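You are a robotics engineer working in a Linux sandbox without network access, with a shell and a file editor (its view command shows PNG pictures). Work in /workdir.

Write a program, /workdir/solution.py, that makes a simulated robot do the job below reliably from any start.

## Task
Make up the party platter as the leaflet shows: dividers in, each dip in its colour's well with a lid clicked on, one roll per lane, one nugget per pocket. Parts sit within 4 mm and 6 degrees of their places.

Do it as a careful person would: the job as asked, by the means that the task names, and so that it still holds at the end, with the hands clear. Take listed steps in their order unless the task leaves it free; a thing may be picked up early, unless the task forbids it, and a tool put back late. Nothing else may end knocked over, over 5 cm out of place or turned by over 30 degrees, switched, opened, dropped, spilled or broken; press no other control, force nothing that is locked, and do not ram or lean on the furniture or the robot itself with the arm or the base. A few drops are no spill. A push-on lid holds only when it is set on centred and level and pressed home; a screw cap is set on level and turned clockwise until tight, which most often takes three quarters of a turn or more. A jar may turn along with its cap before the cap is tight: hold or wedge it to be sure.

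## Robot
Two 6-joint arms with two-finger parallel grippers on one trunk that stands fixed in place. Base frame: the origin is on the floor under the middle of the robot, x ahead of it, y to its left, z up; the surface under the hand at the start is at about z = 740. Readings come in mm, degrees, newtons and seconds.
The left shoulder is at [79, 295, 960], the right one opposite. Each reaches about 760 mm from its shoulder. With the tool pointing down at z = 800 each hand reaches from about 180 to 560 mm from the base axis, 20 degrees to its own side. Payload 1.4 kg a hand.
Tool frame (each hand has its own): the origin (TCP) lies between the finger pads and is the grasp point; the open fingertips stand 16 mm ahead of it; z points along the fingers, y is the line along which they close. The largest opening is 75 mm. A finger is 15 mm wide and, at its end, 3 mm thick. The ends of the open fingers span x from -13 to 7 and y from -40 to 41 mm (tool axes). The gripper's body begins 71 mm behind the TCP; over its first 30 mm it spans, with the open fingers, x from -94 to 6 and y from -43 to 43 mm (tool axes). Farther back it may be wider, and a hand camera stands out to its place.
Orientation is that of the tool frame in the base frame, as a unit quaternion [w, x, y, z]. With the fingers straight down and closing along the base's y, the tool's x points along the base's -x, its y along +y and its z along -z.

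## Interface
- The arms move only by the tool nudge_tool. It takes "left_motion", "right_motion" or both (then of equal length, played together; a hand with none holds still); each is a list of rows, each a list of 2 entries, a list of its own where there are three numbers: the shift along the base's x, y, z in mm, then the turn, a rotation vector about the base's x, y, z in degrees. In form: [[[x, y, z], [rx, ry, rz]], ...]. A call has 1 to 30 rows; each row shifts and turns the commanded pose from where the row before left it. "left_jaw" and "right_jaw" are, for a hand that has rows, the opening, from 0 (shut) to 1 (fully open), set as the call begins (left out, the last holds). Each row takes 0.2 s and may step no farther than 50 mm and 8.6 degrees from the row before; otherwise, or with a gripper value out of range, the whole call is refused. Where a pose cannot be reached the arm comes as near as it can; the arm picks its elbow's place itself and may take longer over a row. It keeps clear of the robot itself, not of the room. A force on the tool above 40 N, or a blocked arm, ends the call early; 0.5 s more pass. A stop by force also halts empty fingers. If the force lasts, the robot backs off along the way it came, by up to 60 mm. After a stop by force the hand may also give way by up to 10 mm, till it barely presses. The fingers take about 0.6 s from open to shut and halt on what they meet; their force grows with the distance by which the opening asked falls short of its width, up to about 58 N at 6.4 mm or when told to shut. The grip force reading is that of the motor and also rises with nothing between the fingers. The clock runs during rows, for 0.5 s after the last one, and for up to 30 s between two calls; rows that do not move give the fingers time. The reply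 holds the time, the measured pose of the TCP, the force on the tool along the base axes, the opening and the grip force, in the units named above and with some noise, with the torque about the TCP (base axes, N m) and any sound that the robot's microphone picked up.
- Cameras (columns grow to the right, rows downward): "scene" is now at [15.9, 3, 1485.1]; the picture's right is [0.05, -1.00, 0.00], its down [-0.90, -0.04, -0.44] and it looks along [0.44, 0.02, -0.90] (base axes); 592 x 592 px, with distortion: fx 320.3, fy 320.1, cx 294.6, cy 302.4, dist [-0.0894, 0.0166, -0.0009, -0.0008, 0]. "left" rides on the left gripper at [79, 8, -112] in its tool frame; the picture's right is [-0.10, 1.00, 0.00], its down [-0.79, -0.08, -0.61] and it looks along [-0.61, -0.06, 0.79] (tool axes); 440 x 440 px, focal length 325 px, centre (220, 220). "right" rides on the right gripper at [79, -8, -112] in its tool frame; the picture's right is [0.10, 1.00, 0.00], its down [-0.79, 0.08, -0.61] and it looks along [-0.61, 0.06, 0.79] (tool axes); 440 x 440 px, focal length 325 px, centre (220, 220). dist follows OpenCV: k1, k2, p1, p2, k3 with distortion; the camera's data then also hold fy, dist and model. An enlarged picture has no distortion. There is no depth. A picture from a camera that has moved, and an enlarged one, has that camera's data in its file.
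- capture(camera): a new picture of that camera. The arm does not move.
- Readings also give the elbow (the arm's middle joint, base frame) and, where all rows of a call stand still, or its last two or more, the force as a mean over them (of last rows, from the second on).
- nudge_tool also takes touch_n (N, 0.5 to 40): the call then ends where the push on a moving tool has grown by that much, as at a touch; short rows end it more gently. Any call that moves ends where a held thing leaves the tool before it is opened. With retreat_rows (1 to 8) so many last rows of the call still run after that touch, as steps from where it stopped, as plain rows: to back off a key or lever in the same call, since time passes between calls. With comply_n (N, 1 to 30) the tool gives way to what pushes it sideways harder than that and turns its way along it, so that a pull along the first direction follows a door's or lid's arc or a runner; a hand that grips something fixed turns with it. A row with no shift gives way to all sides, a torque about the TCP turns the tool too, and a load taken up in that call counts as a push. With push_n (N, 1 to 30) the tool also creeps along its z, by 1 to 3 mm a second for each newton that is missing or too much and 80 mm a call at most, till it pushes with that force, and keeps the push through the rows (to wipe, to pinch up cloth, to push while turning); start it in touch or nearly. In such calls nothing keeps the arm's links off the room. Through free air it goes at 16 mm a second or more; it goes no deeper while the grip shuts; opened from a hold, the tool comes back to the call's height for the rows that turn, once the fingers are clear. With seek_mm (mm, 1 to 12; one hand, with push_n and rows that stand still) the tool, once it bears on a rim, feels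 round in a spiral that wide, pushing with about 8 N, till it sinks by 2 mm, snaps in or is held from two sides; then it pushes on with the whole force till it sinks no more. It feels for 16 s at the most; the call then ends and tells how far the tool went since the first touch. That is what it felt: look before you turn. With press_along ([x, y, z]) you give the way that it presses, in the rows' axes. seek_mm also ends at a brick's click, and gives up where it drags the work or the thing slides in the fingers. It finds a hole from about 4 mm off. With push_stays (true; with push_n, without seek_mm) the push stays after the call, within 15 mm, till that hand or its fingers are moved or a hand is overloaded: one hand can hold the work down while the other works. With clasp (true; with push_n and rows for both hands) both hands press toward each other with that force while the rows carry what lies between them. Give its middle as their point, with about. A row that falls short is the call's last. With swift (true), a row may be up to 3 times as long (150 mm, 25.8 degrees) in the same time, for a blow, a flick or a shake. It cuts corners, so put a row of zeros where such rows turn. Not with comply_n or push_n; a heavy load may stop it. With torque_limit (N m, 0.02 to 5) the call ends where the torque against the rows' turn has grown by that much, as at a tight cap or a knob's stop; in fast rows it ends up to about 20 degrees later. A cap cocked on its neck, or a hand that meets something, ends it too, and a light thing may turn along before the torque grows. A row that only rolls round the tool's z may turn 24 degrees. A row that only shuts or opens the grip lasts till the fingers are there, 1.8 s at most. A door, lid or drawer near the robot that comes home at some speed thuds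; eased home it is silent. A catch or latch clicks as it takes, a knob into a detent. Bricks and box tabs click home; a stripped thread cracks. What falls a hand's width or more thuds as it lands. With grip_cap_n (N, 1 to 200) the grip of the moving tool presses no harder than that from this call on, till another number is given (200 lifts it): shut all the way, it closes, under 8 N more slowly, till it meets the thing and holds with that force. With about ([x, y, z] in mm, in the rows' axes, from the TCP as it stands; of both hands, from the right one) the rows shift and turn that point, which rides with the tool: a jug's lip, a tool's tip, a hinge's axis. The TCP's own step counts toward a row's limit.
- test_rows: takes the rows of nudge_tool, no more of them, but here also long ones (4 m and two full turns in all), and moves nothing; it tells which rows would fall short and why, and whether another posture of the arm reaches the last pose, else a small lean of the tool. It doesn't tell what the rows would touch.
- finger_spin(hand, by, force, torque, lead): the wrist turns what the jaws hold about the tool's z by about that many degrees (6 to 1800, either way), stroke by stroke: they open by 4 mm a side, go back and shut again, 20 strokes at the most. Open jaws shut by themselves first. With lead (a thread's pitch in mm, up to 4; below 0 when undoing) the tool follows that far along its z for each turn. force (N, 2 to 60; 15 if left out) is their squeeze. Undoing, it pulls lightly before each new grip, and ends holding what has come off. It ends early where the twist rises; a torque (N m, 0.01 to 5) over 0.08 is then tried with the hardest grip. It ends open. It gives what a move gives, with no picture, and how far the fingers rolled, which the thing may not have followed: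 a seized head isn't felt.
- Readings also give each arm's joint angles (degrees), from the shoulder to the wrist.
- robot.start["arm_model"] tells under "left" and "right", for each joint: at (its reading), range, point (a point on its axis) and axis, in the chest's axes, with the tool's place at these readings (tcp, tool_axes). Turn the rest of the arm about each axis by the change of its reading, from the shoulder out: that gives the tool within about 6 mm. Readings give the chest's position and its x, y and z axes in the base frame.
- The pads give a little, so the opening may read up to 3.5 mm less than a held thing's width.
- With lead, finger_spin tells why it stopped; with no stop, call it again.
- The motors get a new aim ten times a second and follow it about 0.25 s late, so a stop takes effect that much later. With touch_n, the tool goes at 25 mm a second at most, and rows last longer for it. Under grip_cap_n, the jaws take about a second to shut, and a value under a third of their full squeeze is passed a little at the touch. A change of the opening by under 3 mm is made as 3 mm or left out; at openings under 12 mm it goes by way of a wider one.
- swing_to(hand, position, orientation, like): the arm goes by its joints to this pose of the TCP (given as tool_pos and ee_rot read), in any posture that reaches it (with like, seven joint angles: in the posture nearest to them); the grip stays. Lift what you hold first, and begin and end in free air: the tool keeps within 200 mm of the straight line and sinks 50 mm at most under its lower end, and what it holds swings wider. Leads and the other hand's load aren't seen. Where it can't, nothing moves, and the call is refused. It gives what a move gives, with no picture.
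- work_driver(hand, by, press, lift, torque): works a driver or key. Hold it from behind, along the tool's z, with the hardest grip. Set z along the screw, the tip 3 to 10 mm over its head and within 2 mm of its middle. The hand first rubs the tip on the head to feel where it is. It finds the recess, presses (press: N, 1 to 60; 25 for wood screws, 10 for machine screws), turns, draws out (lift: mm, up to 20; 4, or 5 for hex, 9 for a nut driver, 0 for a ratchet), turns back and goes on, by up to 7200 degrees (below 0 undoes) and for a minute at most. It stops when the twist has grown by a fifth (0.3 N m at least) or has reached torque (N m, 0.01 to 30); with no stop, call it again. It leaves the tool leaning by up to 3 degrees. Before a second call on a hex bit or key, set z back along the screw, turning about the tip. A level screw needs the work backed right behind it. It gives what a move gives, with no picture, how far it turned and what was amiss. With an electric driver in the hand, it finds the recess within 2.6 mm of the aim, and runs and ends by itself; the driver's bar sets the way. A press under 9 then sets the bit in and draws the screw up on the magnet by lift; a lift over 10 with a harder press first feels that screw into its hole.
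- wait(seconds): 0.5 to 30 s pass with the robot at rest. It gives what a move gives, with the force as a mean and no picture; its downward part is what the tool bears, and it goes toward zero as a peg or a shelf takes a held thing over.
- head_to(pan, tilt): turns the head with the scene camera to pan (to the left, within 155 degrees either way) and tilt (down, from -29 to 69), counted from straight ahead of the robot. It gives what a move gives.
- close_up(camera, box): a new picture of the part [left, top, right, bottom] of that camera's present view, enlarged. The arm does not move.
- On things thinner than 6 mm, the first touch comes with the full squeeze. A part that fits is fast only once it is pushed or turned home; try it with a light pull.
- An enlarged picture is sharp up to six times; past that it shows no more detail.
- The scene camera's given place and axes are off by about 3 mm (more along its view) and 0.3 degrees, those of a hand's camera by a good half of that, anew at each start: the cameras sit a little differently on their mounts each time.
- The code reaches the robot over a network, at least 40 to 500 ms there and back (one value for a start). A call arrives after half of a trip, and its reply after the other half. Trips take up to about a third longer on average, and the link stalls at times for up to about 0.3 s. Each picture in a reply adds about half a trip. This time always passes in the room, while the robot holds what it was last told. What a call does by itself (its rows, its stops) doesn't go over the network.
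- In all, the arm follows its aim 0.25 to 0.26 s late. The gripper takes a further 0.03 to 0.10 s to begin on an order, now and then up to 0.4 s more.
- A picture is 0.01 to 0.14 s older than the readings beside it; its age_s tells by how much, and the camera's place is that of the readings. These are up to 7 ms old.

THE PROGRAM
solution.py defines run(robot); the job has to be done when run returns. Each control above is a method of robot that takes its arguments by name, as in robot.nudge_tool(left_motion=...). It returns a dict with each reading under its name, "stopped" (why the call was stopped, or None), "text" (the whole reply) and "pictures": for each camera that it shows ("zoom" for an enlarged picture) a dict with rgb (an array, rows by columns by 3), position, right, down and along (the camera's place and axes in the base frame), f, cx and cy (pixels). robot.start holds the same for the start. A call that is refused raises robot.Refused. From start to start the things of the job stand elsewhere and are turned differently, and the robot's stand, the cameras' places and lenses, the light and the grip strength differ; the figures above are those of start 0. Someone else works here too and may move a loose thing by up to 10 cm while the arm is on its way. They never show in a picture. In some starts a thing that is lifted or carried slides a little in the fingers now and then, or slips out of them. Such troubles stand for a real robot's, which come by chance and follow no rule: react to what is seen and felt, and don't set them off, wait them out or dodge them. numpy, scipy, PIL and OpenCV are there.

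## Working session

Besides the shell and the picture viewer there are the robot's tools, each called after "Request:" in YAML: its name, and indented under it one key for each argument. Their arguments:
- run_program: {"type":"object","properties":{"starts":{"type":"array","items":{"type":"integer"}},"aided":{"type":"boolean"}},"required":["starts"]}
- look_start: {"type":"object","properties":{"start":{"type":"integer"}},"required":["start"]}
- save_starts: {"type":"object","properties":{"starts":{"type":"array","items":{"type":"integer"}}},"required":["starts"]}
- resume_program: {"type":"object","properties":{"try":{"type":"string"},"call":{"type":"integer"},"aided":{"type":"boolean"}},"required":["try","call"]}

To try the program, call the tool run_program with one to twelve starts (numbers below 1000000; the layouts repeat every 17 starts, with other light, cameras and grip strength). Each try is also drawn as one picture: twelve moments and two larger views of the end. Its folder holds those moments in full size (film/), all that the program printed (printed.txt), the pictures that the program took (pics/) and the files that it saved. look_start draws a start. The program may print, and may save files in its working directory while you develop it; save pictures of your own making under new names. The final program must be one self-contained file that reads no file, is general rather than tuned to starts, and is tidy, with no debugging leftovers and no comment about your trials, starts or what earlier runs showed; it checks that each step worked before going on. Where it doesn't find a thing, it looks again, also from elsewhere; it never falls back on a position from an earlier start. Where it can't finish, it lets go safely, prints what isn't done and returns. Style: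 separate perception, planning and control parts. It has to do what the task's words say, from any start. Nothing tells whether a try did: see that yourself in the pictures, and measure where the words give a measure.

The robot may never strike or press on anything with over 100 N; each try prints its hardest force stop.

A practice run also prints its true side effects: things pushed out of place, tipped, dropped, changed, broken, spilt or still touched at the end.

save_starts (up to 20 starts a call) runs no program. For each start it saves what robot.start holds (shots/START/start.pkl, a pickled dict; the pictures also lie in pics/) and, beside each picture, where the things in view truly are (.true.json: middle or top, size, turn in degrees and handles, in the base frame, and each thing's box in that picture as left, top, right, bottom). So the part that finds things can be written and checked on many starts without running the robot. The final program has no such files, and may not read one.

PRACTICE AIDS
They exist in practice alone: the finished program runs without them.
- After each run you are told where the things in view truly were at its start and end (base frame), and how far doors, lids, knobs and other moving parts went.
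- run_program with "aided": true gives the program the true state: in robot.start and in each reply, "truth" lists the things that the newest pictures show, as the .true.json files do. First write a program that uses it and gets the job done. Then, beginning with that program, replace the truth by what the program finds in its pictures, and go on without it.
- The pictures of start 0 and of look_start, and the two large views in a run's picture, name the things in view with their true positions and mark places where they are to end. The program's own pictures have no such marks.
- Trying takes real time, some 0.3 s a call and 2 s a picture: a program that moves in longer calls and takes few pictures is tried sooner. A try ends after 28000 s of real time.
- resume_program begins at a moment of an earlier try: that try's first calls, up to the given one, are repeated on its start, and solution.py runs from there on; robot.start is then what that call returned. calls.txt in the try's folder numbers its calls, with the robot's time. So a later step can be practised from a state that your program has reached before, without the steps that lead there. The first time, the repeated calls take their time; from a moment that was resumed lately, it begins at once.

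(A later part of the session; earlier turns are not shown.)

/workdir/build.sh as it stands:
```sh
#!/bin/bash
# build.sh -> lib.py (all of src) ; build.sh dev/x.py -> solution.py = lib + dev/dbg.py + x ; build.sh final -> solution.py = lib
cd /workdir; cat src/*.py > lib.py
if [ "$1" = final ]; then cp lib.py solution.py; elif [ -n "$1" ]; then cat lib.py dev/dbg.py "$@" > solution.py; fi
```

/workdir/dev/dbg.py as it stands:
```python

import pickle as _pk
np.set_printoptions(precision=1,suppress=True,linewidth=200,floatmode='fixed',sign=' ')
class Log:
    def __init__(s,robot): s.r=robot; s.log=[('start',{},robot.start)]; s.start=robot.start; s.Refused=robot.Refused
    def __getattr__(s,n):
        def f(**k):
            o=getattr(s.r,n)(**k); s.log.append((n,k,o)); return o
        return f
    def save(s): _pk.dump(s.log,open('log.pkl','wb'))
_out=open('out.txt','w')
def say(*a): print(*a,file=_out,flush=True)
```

```bash
cd /workdir; cat src/80_arm.py src/85_handling.py
```

```text
# ======================================================================================
# Control: one arm
# ======================================================================================

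class Setback(Exception):
    """A step did not go as planned; the job looks again and tries anew."""


class Arm:
    """Moves one arm to true poses, making up for its errors and for the friction in its joints."""
    STILL = [[0.0, 0.0, 0.0], [0.0, 0.0, 0.0]]
    FRICTION = np.array([0.1, 0.3, 0.1, 0.14, 0.15, 0.14])     # how far a joint's aim leads it while it turns
    CHANCE = np.array([0.3, 0.2, 0.55, 0.55, 0.3, 0.3])        # the share of a joint's miss that will not recur
    JAMMED = 4.0

    def __init__(self, robot, hand, calibration):
        self.robot, self.hand, self.calibration = robot, hand, calibration
        self.reply, self.lead, self.heard = robot.start, np.zeros(6), ""

    @property
    def model(self):
        return self.calibration.arm(self.hand)

    @property
    def joints(self):
        """The joints' readings, refined by that of the tool's position, which is finer."""
        q = np.delete(self.reply[self.hand + "_joint angles"], 2)
        tool, *nudged = forward(self.hand, q + np.vstack([np.zeros(6), np.eye(6) / 10]))[:, :3, 3]
        J = (nudged - tool).T * 10
        return q + J.T @ np.linalg.solve(J @ J.T + 2 * np.eye(3), self.reply[self.hand + "_tool_pos"] - tool)

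    @property
    def pose(self):
        return self.model.true_pose(self.joints)

    @property
    def gap(self):
        return float(self.reply[self.hand + "_finger_gap"])

    @property
    def grips(self):
        return self.gap > 1.2

    @property
    def squeeze(self):
        return float(self.reply[self.hand + "_finger_force"])

    @property
    def clicked(self):
        return "snap" in self.heard or "click" in self.heard

    def call(self, rows, **options):
        try:
            self.reply = self.robot.nudge_tool(**{self.hand + "_motion": rows}, **options)
        except self.robot.Refused as refusal:
            raise Setback(f"a move of the {self.hand} arm was refused: {refusal}") from refusal
        self.heard += str(self.reply.get("heard") or "")

    def send(self, rows, gap=None, **options):
        if gap is not None:
            options[self.hand + "_jaw"] = float(np.clip(gap / FULL_GAP, 0, 1))
        for first in range(0, len(rows), 30):
            self.call(rows[first:first + 30], **options)
            if self.reply["stopped"] or "out of reach" in self.reply["text"]:
                self.lead = np.zeros(6)
                raise Setback(f"the {self.hand} arm was stopped: {self.reply['stopped'] or 'out of reach'}")

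    def follow(self, path, speed, gap=None, rest=2):
        """Takes the arm through a list of joint angles, at most `speed` mm in a row, and lets it come to rest."""
        if np.isnan(path).any():
            raise Setback(f"the {self.hand} arm does not reach")
        q, lead = self.joints, self.lead
        aims = [q + lead]
        for target in path:
            lead = lead + ramp(abs(target - q), 0.03, 0.15) * (self.FRICTION * np.sign(target - q) - lead)
            aims += [q + lead] * (len(aims) == 1 and len(path) > 1) + [target + lead]
            q = target
        poses = [forward(self.hand, aims[0])]
        for a, b in zip(aims, aims[1:]):
            shift, turn = np.linalg.norm(difference(forward(self.hand, b), poses[-1]).reshape(2, 3), axis=1)
            count = int(max(shift, turn * 3, turn * speed / 7, abs(b - a)[2] * 7) / speed) + 1
            poses += list(forward(self.hand, np.linspace(a, b, count + 1)[1:]))
        rows = [difference(b, a).reshape(2, 3).tolist() for a, b in zip(poses, poses[1:])]
        self.send(rows + [self.STILL] * rest, gap)
        self.lead = lead + self.CHANCE * np.clip(q - self.joints, -1.5, 1.5)

    def line_to(self, goal):
        """The joint angles along a straight line to a pose."""
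        model, here = self.model, self.pose
        way = difference(goal, here)
        count = int(max(norm(way[:3]) / 6, norm(way[3:]) / 2)) + 1
        return np.array([model.joints(changed(here, way * k / count)) for k in range(1, count + 1)])

    def glide(self, goal, speed=7.0, rest=2):
        self.follow(self.line_to(goal), speed, rest=rest)

    def above(self, goal, way=UP):
        return float((self.pose - goal)[:3, 3] @ way)

    def back_off(self, goal, rest=2):
        """Rises to a pose, even if the command has sunk far beyond what the tool was pressing on."""
        for _ in range(5):
            self.glide(goal, rest=rest)
            if self.above(goal) > -8:
                return
        raise Setback(f"the {self.hand} hand does not come free")

    def come_down(self, goal, way, entry, points, tolerance):
        """Comes down on a pose in stages, each of which makes up for the miss of the one before.

        It passes the height `entry` only once some points of the tool are in line within a tolerance,
        and it stops where the tool is held up. Tells whether it got there.
        """
        for height in (15, 9, 5.5, 3.5, 3, 2.5, 2.5, 2.5, 2.5):
            self.glide(shifted(goal, way * (entry + height)), 7 if height > 10 else 3)
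            off = np.cross(apply(self.pose, points) - apply(goal, points), way)
            if height < 4 and np.linalg.norm(off, axis=1).max() < tolerance:
                break
        for height in np.linspace(entry, 0, int(entry / 7) + 3)[1:]:
            for _ in range(2):
                self.glide(shifted(goal, way * height), 3)
                if self.above(goal, way) < height + (self.JAMMED if height else 1.5):
                    break
            if self.above(goal, way) > height + self.JAMMED:
                return False
        return True

    def set_gap(self, gap):
        self.send([self.STILL] * 6, gap)

    def trim_gap(self, gap):
        """Sets the opening closely; a small change goes by way of a narrower one."""
        if 0.7 < abs(self.gap - gap) < JAW_STEP + 0.5:
            self.set_gap(gap - 2.5 * JAW_STEP)
        if abs(self.gap - gap) > 0.7:
            self.set_gap(gap)

    def shut(self, force):
        self.send([self.STILL] * 9, 0, grip_cap_n=force)

    def push_down(self, force, **options):
        self.call([self.STILL] * 10, push_n=force, press_along=[0, 0, -1], **options)
        self.lead = np.zeros(6)

    def feel_in(self):
        """Feels round for the opening on whose rim the load stands."""
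        self.push_down(9, seek_mm=3.5)


# ======================================================================================
# Control: taking, putting and pressing
# ======================================================================================

PARKED = np.array([-38.0, -8, 97, 72, 90, 0])


@dataclass
class Load:
    """A part in a hand."""
    move: Move
    taken: np.ndarray          # the part in the tool's frame, as it was gripped
    held: np.ndarray           # the same, as last seen
    origin: np.ndarray         # where it was taken from
    gap: float
    goal: np.ndarray           # in the frame of the platter, if it lies on that
    attempts: int = 0


class Hands:
    """Carries out single moves, one arm at a time, and checks each against the cameras and the readings."""
    SETTLE = 6                 # rows that it takes a hand to stand quite still
    GROPING = np.array([(0, 0, 0), (1.5, 0, 0), (0, 1.2, 0), (0, -1.2, 0), (-1.5, 0, 0), (0, 0, 0), (3, 0, 0), (-3, 0, 0)])

    def __init__(self, arms, table, cameras):
        self.arms, self.table, self.cameras = arms, table, cameras
        self.load = None

    def other(self, arm):
        return next(other for other in self.arms.values() if other is not arm)

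    # ---- through free air

    def outline(self, arm, gap):
        """Points of a hand and of what it holds, in the tool's frame."""
        points = hand_points(gap, gap)
        if self.load and self.load.move.hand == arm.hand:
            half = self.load.move.part.kind.half
            points = np.vstack([points, apply(self.load.held, surface(-half, half, 20))])
        return points

    def rise(self, arm):
        """Lifts a hand clear of the table; an arm that is nearly straight also draws it in."""
        for _ in range(4):
            tool = arm.pose
            lowest = apply(tool, self.outline(arm, arm.gap))[:, 2].min()
            if lowest > CARRY_HEIGHT - 12:
                return
            inward = unit((shoulder(arm.hand) - tool[:3, 3]) * [1, 1, 0])
            lines = [arm.line_to(shifted(hovering(tool, lowest), inward * pull)) for pull in (0, 15, 40)]
            arm.follow(next((line for line in lines if line[:, 2].min() > min(JOINT_LOW[2], arm.joints[2] - 1)), lines[-1]), 7)
        raise Setback(f"the {arm.hand} hand does not come free")

    def go(self, arm, q, gap=None):
        if np.isnan(q).any():
            raise Setback(f"the {arm.hand} arm does not reach")
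        self.rise(arm)
        room = Room(self.table, without=self.load.move.part if self.load else None)
        widest = max(arm.gap, gap or 0)
        for stops in ([q], [PARKED * [0.3, 1, 1, 1, 1, 1], q]):
            legs = [route(arm.model, room, start, end, self.outline(arm, widest), widest)
                    for start, end in zip([arm.joints, *stops], stops)]
            if all(leg is not None for leg in legs):
                return arm.follow(np.vstack(legs), 25 if self.load else 35, gap, self.SETTLE)
        raise Setback(f"the {arm.hand} arm finds no free way")

    def park(self, arm):
        if abs(arm.joints - PARKED).max() > 4:
            self.go(arm, PARKED)

    def travel(self, arm, tool, gap=None):
        self.park(self.other(arm))
        self.go(arm, arm.model.joints(tool), gap)

    def look_at(self, arm, target, yaw, tilt=0.0, distance=280.0):
        """A view of a point from the hand's camera, if the arm finds a pose for it."""
        tool = lookout(arm.model, Room(self.table), target, yaw, tilt, distance)
        if tool is not None:
            self.travel(arm, tool, FULL_GAP)
            return self.cameras.capture(arm.hand)

    def watch(self, arm, target):
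        """Puts a hand where it sees a point from its own side and leaves room for the other hand there."""
        room, side = Room(self.table), SIDE[arm.hand]
        room.fence(target[1] - side * 100, side)
        tool = lookout(arm.model, room, target + UP * 30, 90 * side, 10, 380)
        self.go(arm, PARKED if tool is None else arm.model.joints(tool), 0)

    # ---- the fingers

    def tip_room(self, tool, narrowest, widest):
        """How far the fingertips stay above the ground between two openings."""
        tips = apply(tool, np.vstack([finger_points(gap, gap + 2) for gap in np.arange(narrowest, max(widest, narrowest) + 1, 2)]))
        return (tips[:, 2] - self.table.ground(tips)).min()

    def clear_tips(self, arm, narrowest, widest, headroom=0.8):
        """Lifts a hand a little if its fingertips would scrape the ground."""
        for _ in range(2):
            lack = headroom - self.tip_room(arm.pose, narrowest, widest)
            if lack > 0:
                arm.glide(shifted(arm.pose, UP * min(lack + 0.7, 3)), 3)

    def let_go(self, arm, gap):
        """Opens the fingers; where something holds them back, it eases off and tries a little higher."""
        self.clear_tips(arm, arm.gap, gap, 1.8 if self.load.move.part.kind.give else 0.8)
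        arm.set_gap(gap)
        if arm.gap < gap - 3:
            arm.set_gap(arm.gap - 1)
            arm.glide(shifted(arm.pose, UP * 4), 3)
            arm.set_gap(gap)
        self.load = None

    # ---- taking

    def approach(self, move, leniency):
        """Brings the hand over a part and looks at it and its neighbours; tells whether it lies as thought."""
        arm, part, before = self.arms[move.hand], move.part, move.part.pose
        above = hovering(part.pose @ move.grip, part.corners[:, 2].min())
        self.travel(arm, above, move.pick_gap)
        view = self.cameras.capture(arm.hand)
        if view.clear(view.project(part.corners)).mean() < 0.4:
            view = self.look_at(arm, part.centre, 0, -30) or view
            self.travel(arm, above, move.pick_gap)
        if self.table.on_platter(part.pose, 40):
            self.table.sight(view)
        fit = self.table.locate(part, [view], 9)
        if not convincing(part.kind, fit, leniency):
            self.table.forget([part])
            self.table.false_leads.append(part.centre)
            raise Setback(f"the {part.kind.name} is not where it was")
        part.pose = fit.pose
        self.check_neighbours(part, view)
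        if part.pose[:3, 0] @ before[:3, 0] < 0:
            move.turn_round()
            before = before @ frame(R=rz(180))
        return norm(difference(part.pose, before)[3:]) < 25

    def check_neighbours(self, part, view):
        near = [other for other in self.table.around(part, 110) if view.sighted or not self.table.on_platter(other.pose)]
        doubtful = self.table.review([view], near)
        if doubtful and self.table.review([self.cameras.close_up(part.centre + block([130, 130, 0]))], doubtful):
            raise Setback(f"something near the {part.kind.name} has been moved")

    def grip(self, arm, move):
        """Shuts the fingers on a part. A soft one that lies askew gives way: they must not creep on and crush it."""
        kind = move.part.kind
        arm.shut(kind.grip_force)
        if not (arm.grips and move.width - 8 < arm.gap < move.width + 3):
            raise Setback(f"the fingers missed the {kind.name}")
        if kind.give and arm.gap < move.width - kind.give and arm.squeeze < 1.2 * kind.grip_force:
            arm.set_gap(arm.gap - 0.3)

    def take(self, move):
        arm, part, kind = self.arms[move.hand], move.part, move.part.kind
        tool, tips = part.pose @ move.grip, [[0, 0, FINGER_TIP]]
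        above = hovering(tool, part.corners[:, 2].min())
        arm.trim_gap(move.pick_gap)
        entry = part.corners[:, 2].max() - apply(tool, tips)[0, 2]
        if not arm.come_down(tool, way_out(tool), entry, tips, min((move.pick_gap - move.width) / 2 - 1, 2)):
            raise Setback(f"the fingers do not get down beside the {kind.name}")
        leaning = abs(tool[2, 1]) > 0.3      # then the lower finger leaves the ground as it shuts
        self.clear_tips(arm, move.width - kind.give, move.width if leaning else move.pick_gap)
        try:
            self.grip(arm, move)
        except Setback:
            arm.set_gap(move.pick_gap)
            raise
        planned = inverse(move.grip)
        held = changed(planned, difference(inverse(arm.pose) @ part.pose, planned) * [1, 0, 1, 0, 1, 0])
        goal = inverse(self.table.platter) @ move.goal if self.table.on_platter(move.goal) else None
        self.load = Load(move, held, held, arm.pose @ held, arm.gap, goal)
        arm.back_off(shifted(arm.pose, (above - tool)[:3, 3]))

    def rake(self, move):
        """Draws a part along the table with the backs of the shut fingers."""
        arm, part = self.arms[move.hand], move.part
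        tool, pull = part.pose @ move.grip, (move.goal - part.pose)[:3, 3] * [1, 1, 0]
        if not arm.come_down(tool, way_out(tool), 15, [[0, 0, FINGER_TIP]], 1.5):
            raise Setback(f"the fingers do not get down behind the {part.kind.name}")
        arm.glide(shifted(tool, pull - UP * move.dip), 4)
        part.pose = shifted(part.pose, pull - 4 * unit(pull))
        arm.back_off(hovering(arm.pose, part.corners[:, 2].min()))

    def weigh_up_load(self, views):
        """Measures how the load lies in the hand; tells whether it is still there."""
        load, part, arm = self.load, self.load.move.part, self.arms[self.load.move.hand]
        tool = views[0].pose @ inverse(arm.model.mount)
        part.pose, kind = tool @ load.held, part.kind
        axes = np.kron(np.eye(2), tool[:3, :3])
        shape = squashed(kind, load.held[1, :3], load.move.width - arm.gap - PAD_GIVE) if kind.give else kind
        masks, doubt = [(view, self.table.hiding(view, part)) for view in views], axes @ IN_HAND[kind] @ axes.T
        fit = fit_part(shape, masks, tool @ load.taken, doubt, part.pose, 7)
        slid = fit_part(shape, masks, fit.pose, 4 * doubt, reach=10)
        if slid.matched > 1.2 * fit.matched and convincing(kind, slid, 0.3):
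            fit, load.taken = slid, inverse(tool) @ slid.pose
        seen = convincing(kind, fit, 0.3)
        if seen:
            part.pose = fit.pose
        load.held = inverse(arm.pose) @ part.pose
        return arm.grips and abs(arm.gap - load.gap) < 12 and (seen or arm.squeeze > 0.45)

    def check_load(self):
        """Forgets a load that is no longer in the hand."""
        if self.load:
            arm = self.arms[self.load.move.hand]
            arm.call([arm.STILL] * 10)
            if not self.weigh_up_load([self.cameras.capture(arm.hand)]):
                self.table.forget([self.load.move.part])
                self.load = None

    # ---- putting

    def views_of(self, part, arm, on_platter):
        """A hand's view of a part. It sees too little of a divider: the other cameras add to that."""
        own = self.cameras.capture(arm.hand)
        if not on_platter:
            return [own]
        further = [self.cameras.capture(self.other(arm).hand), self.cameras.platter()] if part.kind is DIVIDER else []
        seen = self.table.sight_all([own, *further])
        if not seen and not self.table.sight(self.cameras.platter()):
            raise Setback("the platter is not where it was")
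        return [own] + [view for view in seen if view is not own]

    def lower(self, goal):
        """Brings the load down to a pose; tells whether it got there."""
        kind, arm = self.load.move.part.kind, self.arms[self.load.move.hand]
        tool = goal @ inverse(self.load.held)
        if kind.give:
            tool = shifted(tool, UP * np.clip(2.8 - self.tip_room(tool, arm.gap, arm.gap + 10), 0, 3))
        ends = apply(self.load.held, [(x * kind.half[0] * (not kind.round), 0, 0) for x in (-1, 1)])
        arm.come_down(tool, way_out(tool), kind.entry, ends, 0.9 if kind is DIVIDER else 1.3)
        if kind is DIVIDER and arm.JAMMED < arm.above(tool) < RING_TOP - FLOOR + 3:
            arm.feel_in()
        self.table.calibration.loosen_platter(0.25, 0.06)
        return arm.above(tool) < arm.JAMMED + 3 * kind.food

    def put(self, goal):
        """Sets the load down at a pose and draws the hand back."""
        load, part, arm = self.load, self.load.move.part, self.arms[self.load.move.hand]
        relative, on_platter = inverse(self.table.platter) @ goal, self.table.on_platter(goal)
        tool = goal @ inverse(load.held)
        lift = (hovering(tool, goal[2, 3] - part.kind.half[2]) - tool)[:3, 3]
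        if part.kind is DIVIDER and on_platter:
            self.watch(self.other(arm), goal[:3, 3])
        else:
            self.park(self.other(arm))
        self.go(arm, arm.model.joints(shifted(tool, lift)))
        arm.heard = ""
        for aside in np.zeros((3, 3)) if part.kind.food else self.GROPING @ rz(heading(tool)).T:
            part.pose = arm.pose @ load.held
            if not self.weigh_up_load(self.views_of(part, arm, on_platter)):
                raise Setback(f"the {part.kind.name} slipped out")
            goal = self.table.platter @ relative if on_platter else goal
            if self.lower(shifted(goal, aside)):
                break
            arm.back_off(shifted(goal @ inverse(load.held), lift), self.SETTLE)
        else:
            raise Setback(f"the {part.kind.name} does not go in")
        part.pose = arm.pose @ load.held
        self.let_go(arm, max(load.move.release_gap, arm.gap + 6))
        arm.back_off(shifted(arm.pose, lift), self.SETTLE)

    def check_put(self, move):
        """Sees where a part has come to rest."""
        arm, part, table = self.arms[move.hand], move.part, self.table
        views = self.views_of(part, arm, table.on_platter(part.pose))
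        fit = table.locate(part, views, likely=table.resting(CUP, part.pose)[0] if part.kind is CUP else None)
        if not convincing(part.kind, fit, 0.2):
            raise Setback(f"the {part.kind.name} is not where it was put")
        part.pose = fit.pose
        self.check_neighbours(part, views[0])

    def press(self, lid, hand, tool):
        """Presses a lid home with shut fingertips; tells whether it clicked."""
        arm, above = self.arms[hand], hovering(tool, lid.centre[2])
        self.travel(arm, above, 0)
        arm.heard = ""
        arm.come_down(shifted(tool, UP), UP, 2, [[0, 0, FINGER_TIP]], 2)
        for force in (12, 22, 30):
            if not arm.clicked:
                arm.push_down(force)
        arm.back_off(above)
        self.table.calibration.loosen_platter(0.25, 0.06)
        return arm.clicked

    def leave(self):
        """Sets down whatever is still held, back where it came from, and takes both hands away."""
        if self.load:
            with suppress(Setback):
                self.put(self.load.origin)
        if self.load:
            with suppress(Setback):
                self.set_down_here()
        for arm in self.arms.values():
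            with suppress(Setback):
                self.park(arm)

    def set_down_here(self):
        arm = self.arms[self.load.move.hand]
        foot = apply(arm.pose, self.outline(arm, arm.gap))[:, 2].min()
        with suppress(Setback):
            arm.come_down(shifted(arm.pose, UP * (TABLE - foot)), UP, foot - TABLE, [[0, 0, 0]], np.inf)
        self.let_go(arm, self.load.move.pick_gap)
```

```bash
cd /workdir; cat src/90_job.py; cat dev/x16.py; cat dev/t28.py
```

```text
# ======================================================================================
# The job
# ======================================================================================

class Job:
    ALLOWED = np.array([4.0, 6.0])     # mm and degrees off a place
    TRIES_PER_PLACE = 6

    def __init__(self, robot):
        self.calibration = Calibration()
        self.table = Table(self.calibration)
        self.arms = {hand: Arm(robot, hand, self.calibration) for hand in SIDE}
        self.cameras = Cameras(robot, self.arms, self.table)
        self.hands = Hands(self.arms, self.table, self.cameras)
        self.steps_behind, self.setbacks, self.patience = set(), 0, 30

    # ---- looking

    def find_platter(self):
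        """Gives a close view of the platter, after searching the whole table for it if need be."""
        view = self.cameras.platter()
        if self.table.sight(view):
            return view
        old = self.table.platter
        self.calibration.loosen_platter(10, 3, search_platter(self.cameras.overview()))
        self.table.carry_along(old)
        view = self.cameras.platter()
        if not self.table.sight(view):
            raise Setback("the platter is not to be seen")
        return view

    def survey(self):
        """Brings the knowledge of the table up to date, from the scene camera."""
        table = self.table
        for arm in self.arms.values():
            self.hands.park(arm)
        held = self.hands.load and self.hands.load.move.part
        if held:
            held.pose = self.arms[self.hands.load.move.hand].pose @ self.hands.load.held
        views = [self.find_platter(), *self.cameras.sides()]
        table.forget(table.review(views, [part for part in table.parts if part is not held]))
        for kind in table.missing():
            table.search(kind, views)
        return views

    def search_closely(self, views):
        """Looks for missing parts with the hands' cameras, first where the scene camera sees least."""
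        table = self.table
        spots = [(x, board[1, 3] + y) for x in (195, 640, 420) for y in (70, -70) for board in table.boards]
        for x, y in spots + [(x, table.platter[1, 3]) for x in (195, 400)]:
            left = y > table.platter[1, 3]
            if any(kind.food == left for kind in table.missing()) or table.missing() and x == 420:
                arm = self.arms["left" if left else "right"]
                view = self.hands.look_at(arm, np.array([x, y, TABLE + 15]), 0, -30 if x < 300 else 0)
                views += [view] * bool(view)
                for kind in table.missing():
                    table.search(kind, views[-1:])
        if CUP in table.missing():
            table.search_fallen(views)
        for kind in table.missing():
            table.search(kind, views, leniency=0.3)

    def calibrate(self, arm):
        """Learns an arm's errors from views of the platter; they count only if it stayed in place."""
        for _ in range(3):
            before = copy.deepcopy(vars(self.calibration))
            centre = self.table.platter[:3, 3] + UP * 10
            bearing = np.arctan2(*(centre - shoulder(arm.hand))[1::-1]) / DEG
            views = (self.hands.look_at(arm, centre, bearing + yaw * SIDE[arm.hand], tilt, distance)
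                     for yaw, tilt, distance in ((0, 0, 300), (55, 10, 250), (-50, 0, 300), (-10, -20, 300)))
            sights = sum(bool(view) and self.table.sight(view) for view in views)
            self.hands.park(arm)
            if self.table.sight(self.cameras.platter()) and sights >= 3:
                return
            vars(self.calibration).update(before)
            self.survey()
        raise Setback(f"the {arm.hand} camera does not find the platter")

    def get_ready(self):
        table = self.table
        for arm in self.arms.values():
            arm.follow(np.linspace(arm.joints, PARKED, 12)[1:], 35, FULL_GAP)
        overview = self.cameras.overview()
        self.calibration.loosen_platter(10, 3, search_platter(overview))
        table.read_ring_colours(self.find_platter())
        table.boards, table.leaflet = search_furniture(overview, table.platter)
        for arm in self.arms.values():
            self.calibrate(arm)
        table.boards, table.leaflet = search_furniture(self.cameras.overview(), table.platter)
        table.boards = [BOARD_PATTERN.refine(view, board) for view, board in zip(self.cameras.sides(), table.boards)]
        self.search_closely(self.survey())
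        table.clips = [table.resting(DIVIDER, divider.pose)[0] for divider in table.parts_of(DIVIDER)]

    # ---- doing

    def in_place(self, place, leniency=1.0):
        """Whether a place holds its part: with a good margin at no leniency, just within the allowance at full."""
        part = self.table.occupant(place)
        limits = place.kind.near_enough + leniency * np.maximum(self.ALLOWED - place.kind.near_enough, 0)
        return bool(part) and self.table.suits(part, place) and all(self.table.miss(part, place) < limits)

    def seated(self, place):
        """Less margin will do after some tries, and once the job has gone on to a later step."""
        leniency = max(ramp(place.tries, 2, 5), 0.7 * (place.kind in self.steps_behind))
        return self.in_place(place, leniency) and not place.balked

    def done(self, place):
        return place.clicked if place.kind is LID else self.seated(place)

    def open_places(self, kind):
        places = self.table.places_of(kind)
        if kind is LID:
            places = [place for place, well in zip(places, self.table.places_of(CUP)) if self.in_place(well)]
        return [place for place in places if not self.done(place) and place.tries < self.TRIES_PER_PLACE]

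    def advance(self, places):
        """Does one thing toward filling some places; tells whether there was any."""
        place, planner = places[0], Planner(self.table, self.setbacks)
        if place.kind is LID and self.seated(place):
            lid = self.table.occupant(place)
            place.clicked = self.hands.press(lid, *planner.press(lid))
            place.balked = not place.clicked
            return True
        move = planner.next_move([place for place in places if not self.seated(place)])
        if not move:
            return False
        if self.hands.approach(move, 0.2 + 0.2 * ramp(self.setbacks, 2, 6)) and Planner(self.table).still_possible(move):
            self.carry_out(move)
        else:
            self.setbacks += 0.5
        return True

    def carry_out(self, move):
        if not move.width:
            self.hands.rake(move)
            self.search_closely(self.survey())
        elif move.place and self.seated(move.place) and not move.part.kind.food:
            move.place.tries += 1
        else:
            self.hands.take(move)
            if move.place:
                move.place.tries += 1
                move.place.balked = False
            self.deliver(move, move.goal)

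    def deliver(self, move, goal):
        """Puts the load down; a lid may go home with that already."""
        self.hands.put(goal)
        if move.place and move.part.kind is LID:
            move.place.clicked = self.arms[move.hand].clicked
        self.hands.check_put(move)

    def recover(self, setback):
        print("Trying anew:", setback)
        self.setbacks += 1
        self.hands.check_load()
        views = self.survey()
        if self.hands.load:
            self.unload(self.hands.load)
        else:
            self.search_closely(views)

    def unload(self, load):
        """Takes a load on to its place if it can still get there, or else back, or else to any free spot."""
        move, planner = load.move, Planner(self.table)
        goal = move.goal if load.goal is None else self.table.platter @ load.goal
        load.attempts += 1
        if load.attempts > 2 or not planner.still_reachable(move, goal):
            refuge = planner.refuge(move, load.held) if load.attempts > 3 else None
            goal = load.origin if refuge is None else refuge
        self.deliver(move, goal)

    def do_step(self, kind):
        """Works on the places of one kind until all are filled, or it runs out of tries or of moves."""
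        self.setbacks, setback, idle = 0, None, 0
        for _ in range(6 * kind.count + 8):
            try:
                if setback:
                    self.recover(setback)
                elif not self.open_places(kind):
                    self.survey()
                places, setback = self.open_places(kind), None
                if not places or idle == 3:
                    return
                if not self.advance(places):
                    idle += 1
                    raise Setback(f"no {kind.name} is found that can be put in")
            except Setback as error:
                setback, self.patience = error, self.patience - 1
                if not self.patience:
                    raise

    def work(self):
        self.get_ready()
        for _ in range(3):
            for kind, _ in LEAFLET_STEPS:
                if self.open_places(kind):
                    self.do_step(kind)
                self.steps_behind.add(kind)

    def report(self):
        undone = [place for place in self.table.places
                  if not (self.done(place) or place.kind is not LID and self.in_place(place))]
        for place in undone:
            print(f"Not done: {place.kind.name} {self.table.places_of(place.kind).index(place) + 1}")
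        if not undone:
            print("The platter is made up.")


def run(robot):
    job = Job(robot)
    try:
        job.work()
    except Setback as setback:
        print("Giving up:", setback)
    job.hands.leave()
    job.report()

def _work(s):
    s.get_ready(); s.steps_behind.update((DIVIDER,CUP,LID)); s.do_step(ROLL)
Job.work=_work
def _rp2(s):
    T=s.table; print('rolls',[np.round(T.miss(T.occupant(pl),pl),1).tolist() if T.occupant(pl) else None for pl in T.places_of(ROLL)])
Job.report=_rp2
from r import *
import time
np.set_printoptions(precision=1,suppress=True,linewidth=200)
def desc(m):
    if not m: return 'none'
    R=m.grip[:3,:3]; lean=np.degrees(np.arcsin(R[2,1])); tilt=np.degrees(np.arctan2(-R[2,0],-R[2,2])); yaw=np.degrees(np.arctan2(-R[0,1],R[1,1]))
    return '%s %s(%d,%d)->(%d,%d)%s c%.1f y%d t%d l%d a%d g%d/%d/%d'%(m.hand[0],m.part.kind.name,*m.part.centre[:2],*m.goal[:2,3],'' if m.place else '*',m.cost,round(yaw),round(tilt),round(lean),m.grip[0,3]*(m.part.kind in(ROLL,DIVIDER)),m.width,m.pick_gap,m.release_gap)
if __name__=='__main__':
  for name,n in (('049_start170',189),('044_start204',460)):
    R=Run(name); T,v,arms=R.at(n); p=nearest(T,(176,400),ROLL)
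    f=T.locate(p,[v],9); print(' fit',f.pose[:3,3],heading(f.pose),slant(f.pose),f.matched,f.visible)
    place=[pl for pl in T.places_of(ROLL) if not T.occupant(pl)][0]
    print('offsets',T.calibration.arm('left').offsets)
    for x in (178,176,174,173,172,170):
      for yaw in (90,93):
        p.pose=T.resting(ROLL,frame((x,400.5,759.5),rz(yaw)))[0]; t=time.time(); m=Planner(T).fill(place)
        print('  ',x,yaw,round(slant(p.pose)),desc(m),'%.1fs'%(time.time()-t))
```

```bash
cd /workdir/dev; python3 t28.py 2>&1 | tail -40; cat t33.py; ls /workdir; ls /workdir/runs 2>/dev/null | tail -12
```

```text
 fit [ 174.4  400.4  759.8] 90.21687240713204 0.4307389168423431 112 124
offsets [-0.2  0.4 -0.1  1.0 -1.3  0.5]
   178 90 0 l roll(178,400)->(238,400)* c5.0 y180 t0 l-46 a0 g0/0/0 1.0s
   178 93 0 l roll(178,400)->(237,403)* c5.2 y180 t0 l-46 a0 g0/0/0 0.9s
   176 90 0 l roll(176,400)->(236,400)* c6.0 y180 t0 l-46 a0 g0/0/0 0.8s
   176 93 0 l roll(176,400)->(235,403)* c6.2 y180 t0 l-46 a0 g0/0/0 0.9s
   174 90 0 l roll(174,400)->(234,400)* c7.0 y180 t0 l-46 a0 g0/0/0 0.9s
   174 93 0 l roll(174,400)->(233,403)* c7.2 y180 t0 l-46 a0 g0/0/0 0.8s
   173 90 0 l roll(173,400)->(233,400)* c7.9 y180 t0 l-46 a0 g0/0/0 0.7s
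   173 93 0 l roll(173,400)->(232,403)* c7.3 y180 t0 l-46 a0 g0/0/0 0.8s
   172 90 0 l roll(172,400)->(232,400)* c8.0 y180 t0 l-46 a0 g0/0/0 0.7s
   172 93 0 l roll(172,400)->(231,403)* c8.2 y180 t0 l-46 a0 g0/0/0 0.8s
   170 90 14 none 0.4s
   170 93 22 none 0.3s
 fit [ 175.3  402.0  759.6] 91.66707711104686 5.3553727594207 122 125
offsets [-0.3  0.2 -0.1  0.9 -1.0  0.5]
   178 90 0 l roll(178,400)->(238,400)* c5.0 y180 t0 l-46 a0 g0/0/0 1.1s
   178 93 0 l roll(178,400)->(237,403)* c5.2 y180 t0 l-46 a0 g0/0/0 1.0s
   176 90 0 l roll(176,400)->(236,400)* c6.0 y180 t0 l-46 a0 g0/0/0 0.9s
   176 93 0 l roll(176,400)->(235,403)* c6.2 y180 t0 l-46 a0 g0/0/0 0.9s
   174 90 0 l roll(174,400)->(234,400)* c7.0 y180 t0 l-46 a0 g0/0/0 0.9s
   174 93 0 l roll(174,400)->(233,403)* c7.2 y180 t0 l-46 a0 g0/0/0 0.9s
   173 90 0 l roll(173,400)->(233,400)* c7.9 y180 t0 l-46 a0 g0/0/0 0.8s
   173 93 0 l roll(173,400)->(232,403)* c7.4 y180 t0 l-46 a0 g0/0/0 0.9s
   172 90 0 l roll(172,400)->(232,400)* c8.0 y180 t0 l-46 a0 g0/0/0 0.8s
   172 93 0 l roll(172,400)->(231,403)* c8.3 y180 t0 l-46 a0 g0/0/0 0.8s
   170 90 14 none 0.4s
   170 93 22 none 0.2s
# planner regression: per layout, best move per loose part, old lib vs new lib
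import sys,importlib.util,pickle,glob,time,numpy as np
np.set_printoptions(precision=1,suppress=True,linewidth=200)
def load(p,n):
    sp=importlib.util.spec_from_file_location(n,p); m=importlib.util.module_from_spec(sp); sys.modules[n]=m; sp.loader.exec_module(m); return m
A,B=load(sys.argv[1],'A'),load('/workdir/lib.py','B')
def desc(L,m):
    if not m: return 'none'
    R=m.grip[:3,:3]; lean=np.degrees(np.arcsin(R[2,1])); tilt=np.degrees(np.arctan2(-R[2,0],-R[2,2])); yaw=np.degrees(np.arctan2(-R[0,1],R[1,1]))
    tip=L.apply(m.part.pose@m.grip,[[0,0,16]])[0]
    return '%s->(%d,%d)%s c%.1f y%d t%d l%d a%d g%d/%d z%.0f'%(m.hand[0],*m.goal[:2,3],'' if m.place else '*',m.cost,round(yaw),round(tilt),round(lean),m.grip[0,3]*(m.part.kind in(L.ROLL,L.DIVIDER)),m.width,m.pick_gap,tip[2])
runs={}
for d in sorted(glob.glob('/workdir/runs/03[89]_*')+glob.glob('/workdir/runs/044_*')+glob.glob('/workdir/runs/051_*')): runs[int(d.split('start')[1])%17]=d
tt={A:0,B:0}
for lay,d in sorted(runs.items()):
    if len(sys.argv)>2 and str(lay) not in sys.argv[2:]: continue
    dev=pickle.load(open(d+'/dev.pkl','rb')); v=next(v for v in dev['views'] if len(v[4])==20); out={}
    for L in (A,B):
        K={k.name:k for k,_ in L.LEAFLET_STEPS}; out[L]=[]
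        for i,(kn,pose,h) in enumerate(v[4]):
            c=L.Calibration(); c.state=v[2].copy(); T=L.Table(c); T.boards,T.leaflet,T.clips,hues=dev['world']
            T.parts=[L.Part(K[k],p,h) for k,p,h in v[4]]; part=T.parts[i]
            for p,h in zip(T.places,hues): p.hue=h
            suits=T.suits; T.suits=lambda q,pl: suits(q,pl) and q is part
            places=[pl for pl in T.places_of(part.kind) if suits(part,pl)]; t=time.time()
            m=L.Planner(T).fill(places[-1] if kn!='nugget' else places[4]); tt[L]+=time.time()-t
            out[L].append((kn,pose[:2,3],m.cost if m else np.inf,desc(L,m)))
    for a,b in zip(out[A],out[B]):
        if not abs(a[2]-b[2])<1.0: print(lay,a[0],a[1].round(),'|',a[3],'|',b[3])
print(tt.values(),sorted(runs))
build.sh
dev
lib.py
mont.py
out.txt
pics
runs
shots
solution.py
src
start0
tmp
050_start178
050_start86
050_start90
051_start306
051_start307
051_start308
051_start310
051_start311
051_start314
051_start315
051_start319
051_start321
```

```bash
cd /workdir; rm -rf tmp/src_052; cp -r src tmp/src_052; ./build.sh dev/trace.py; cp lib.py tmp/lib_052.py; python3 -c "import ast;ast.parse(open('solution.py').read())"
```

```text
(no output)
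```

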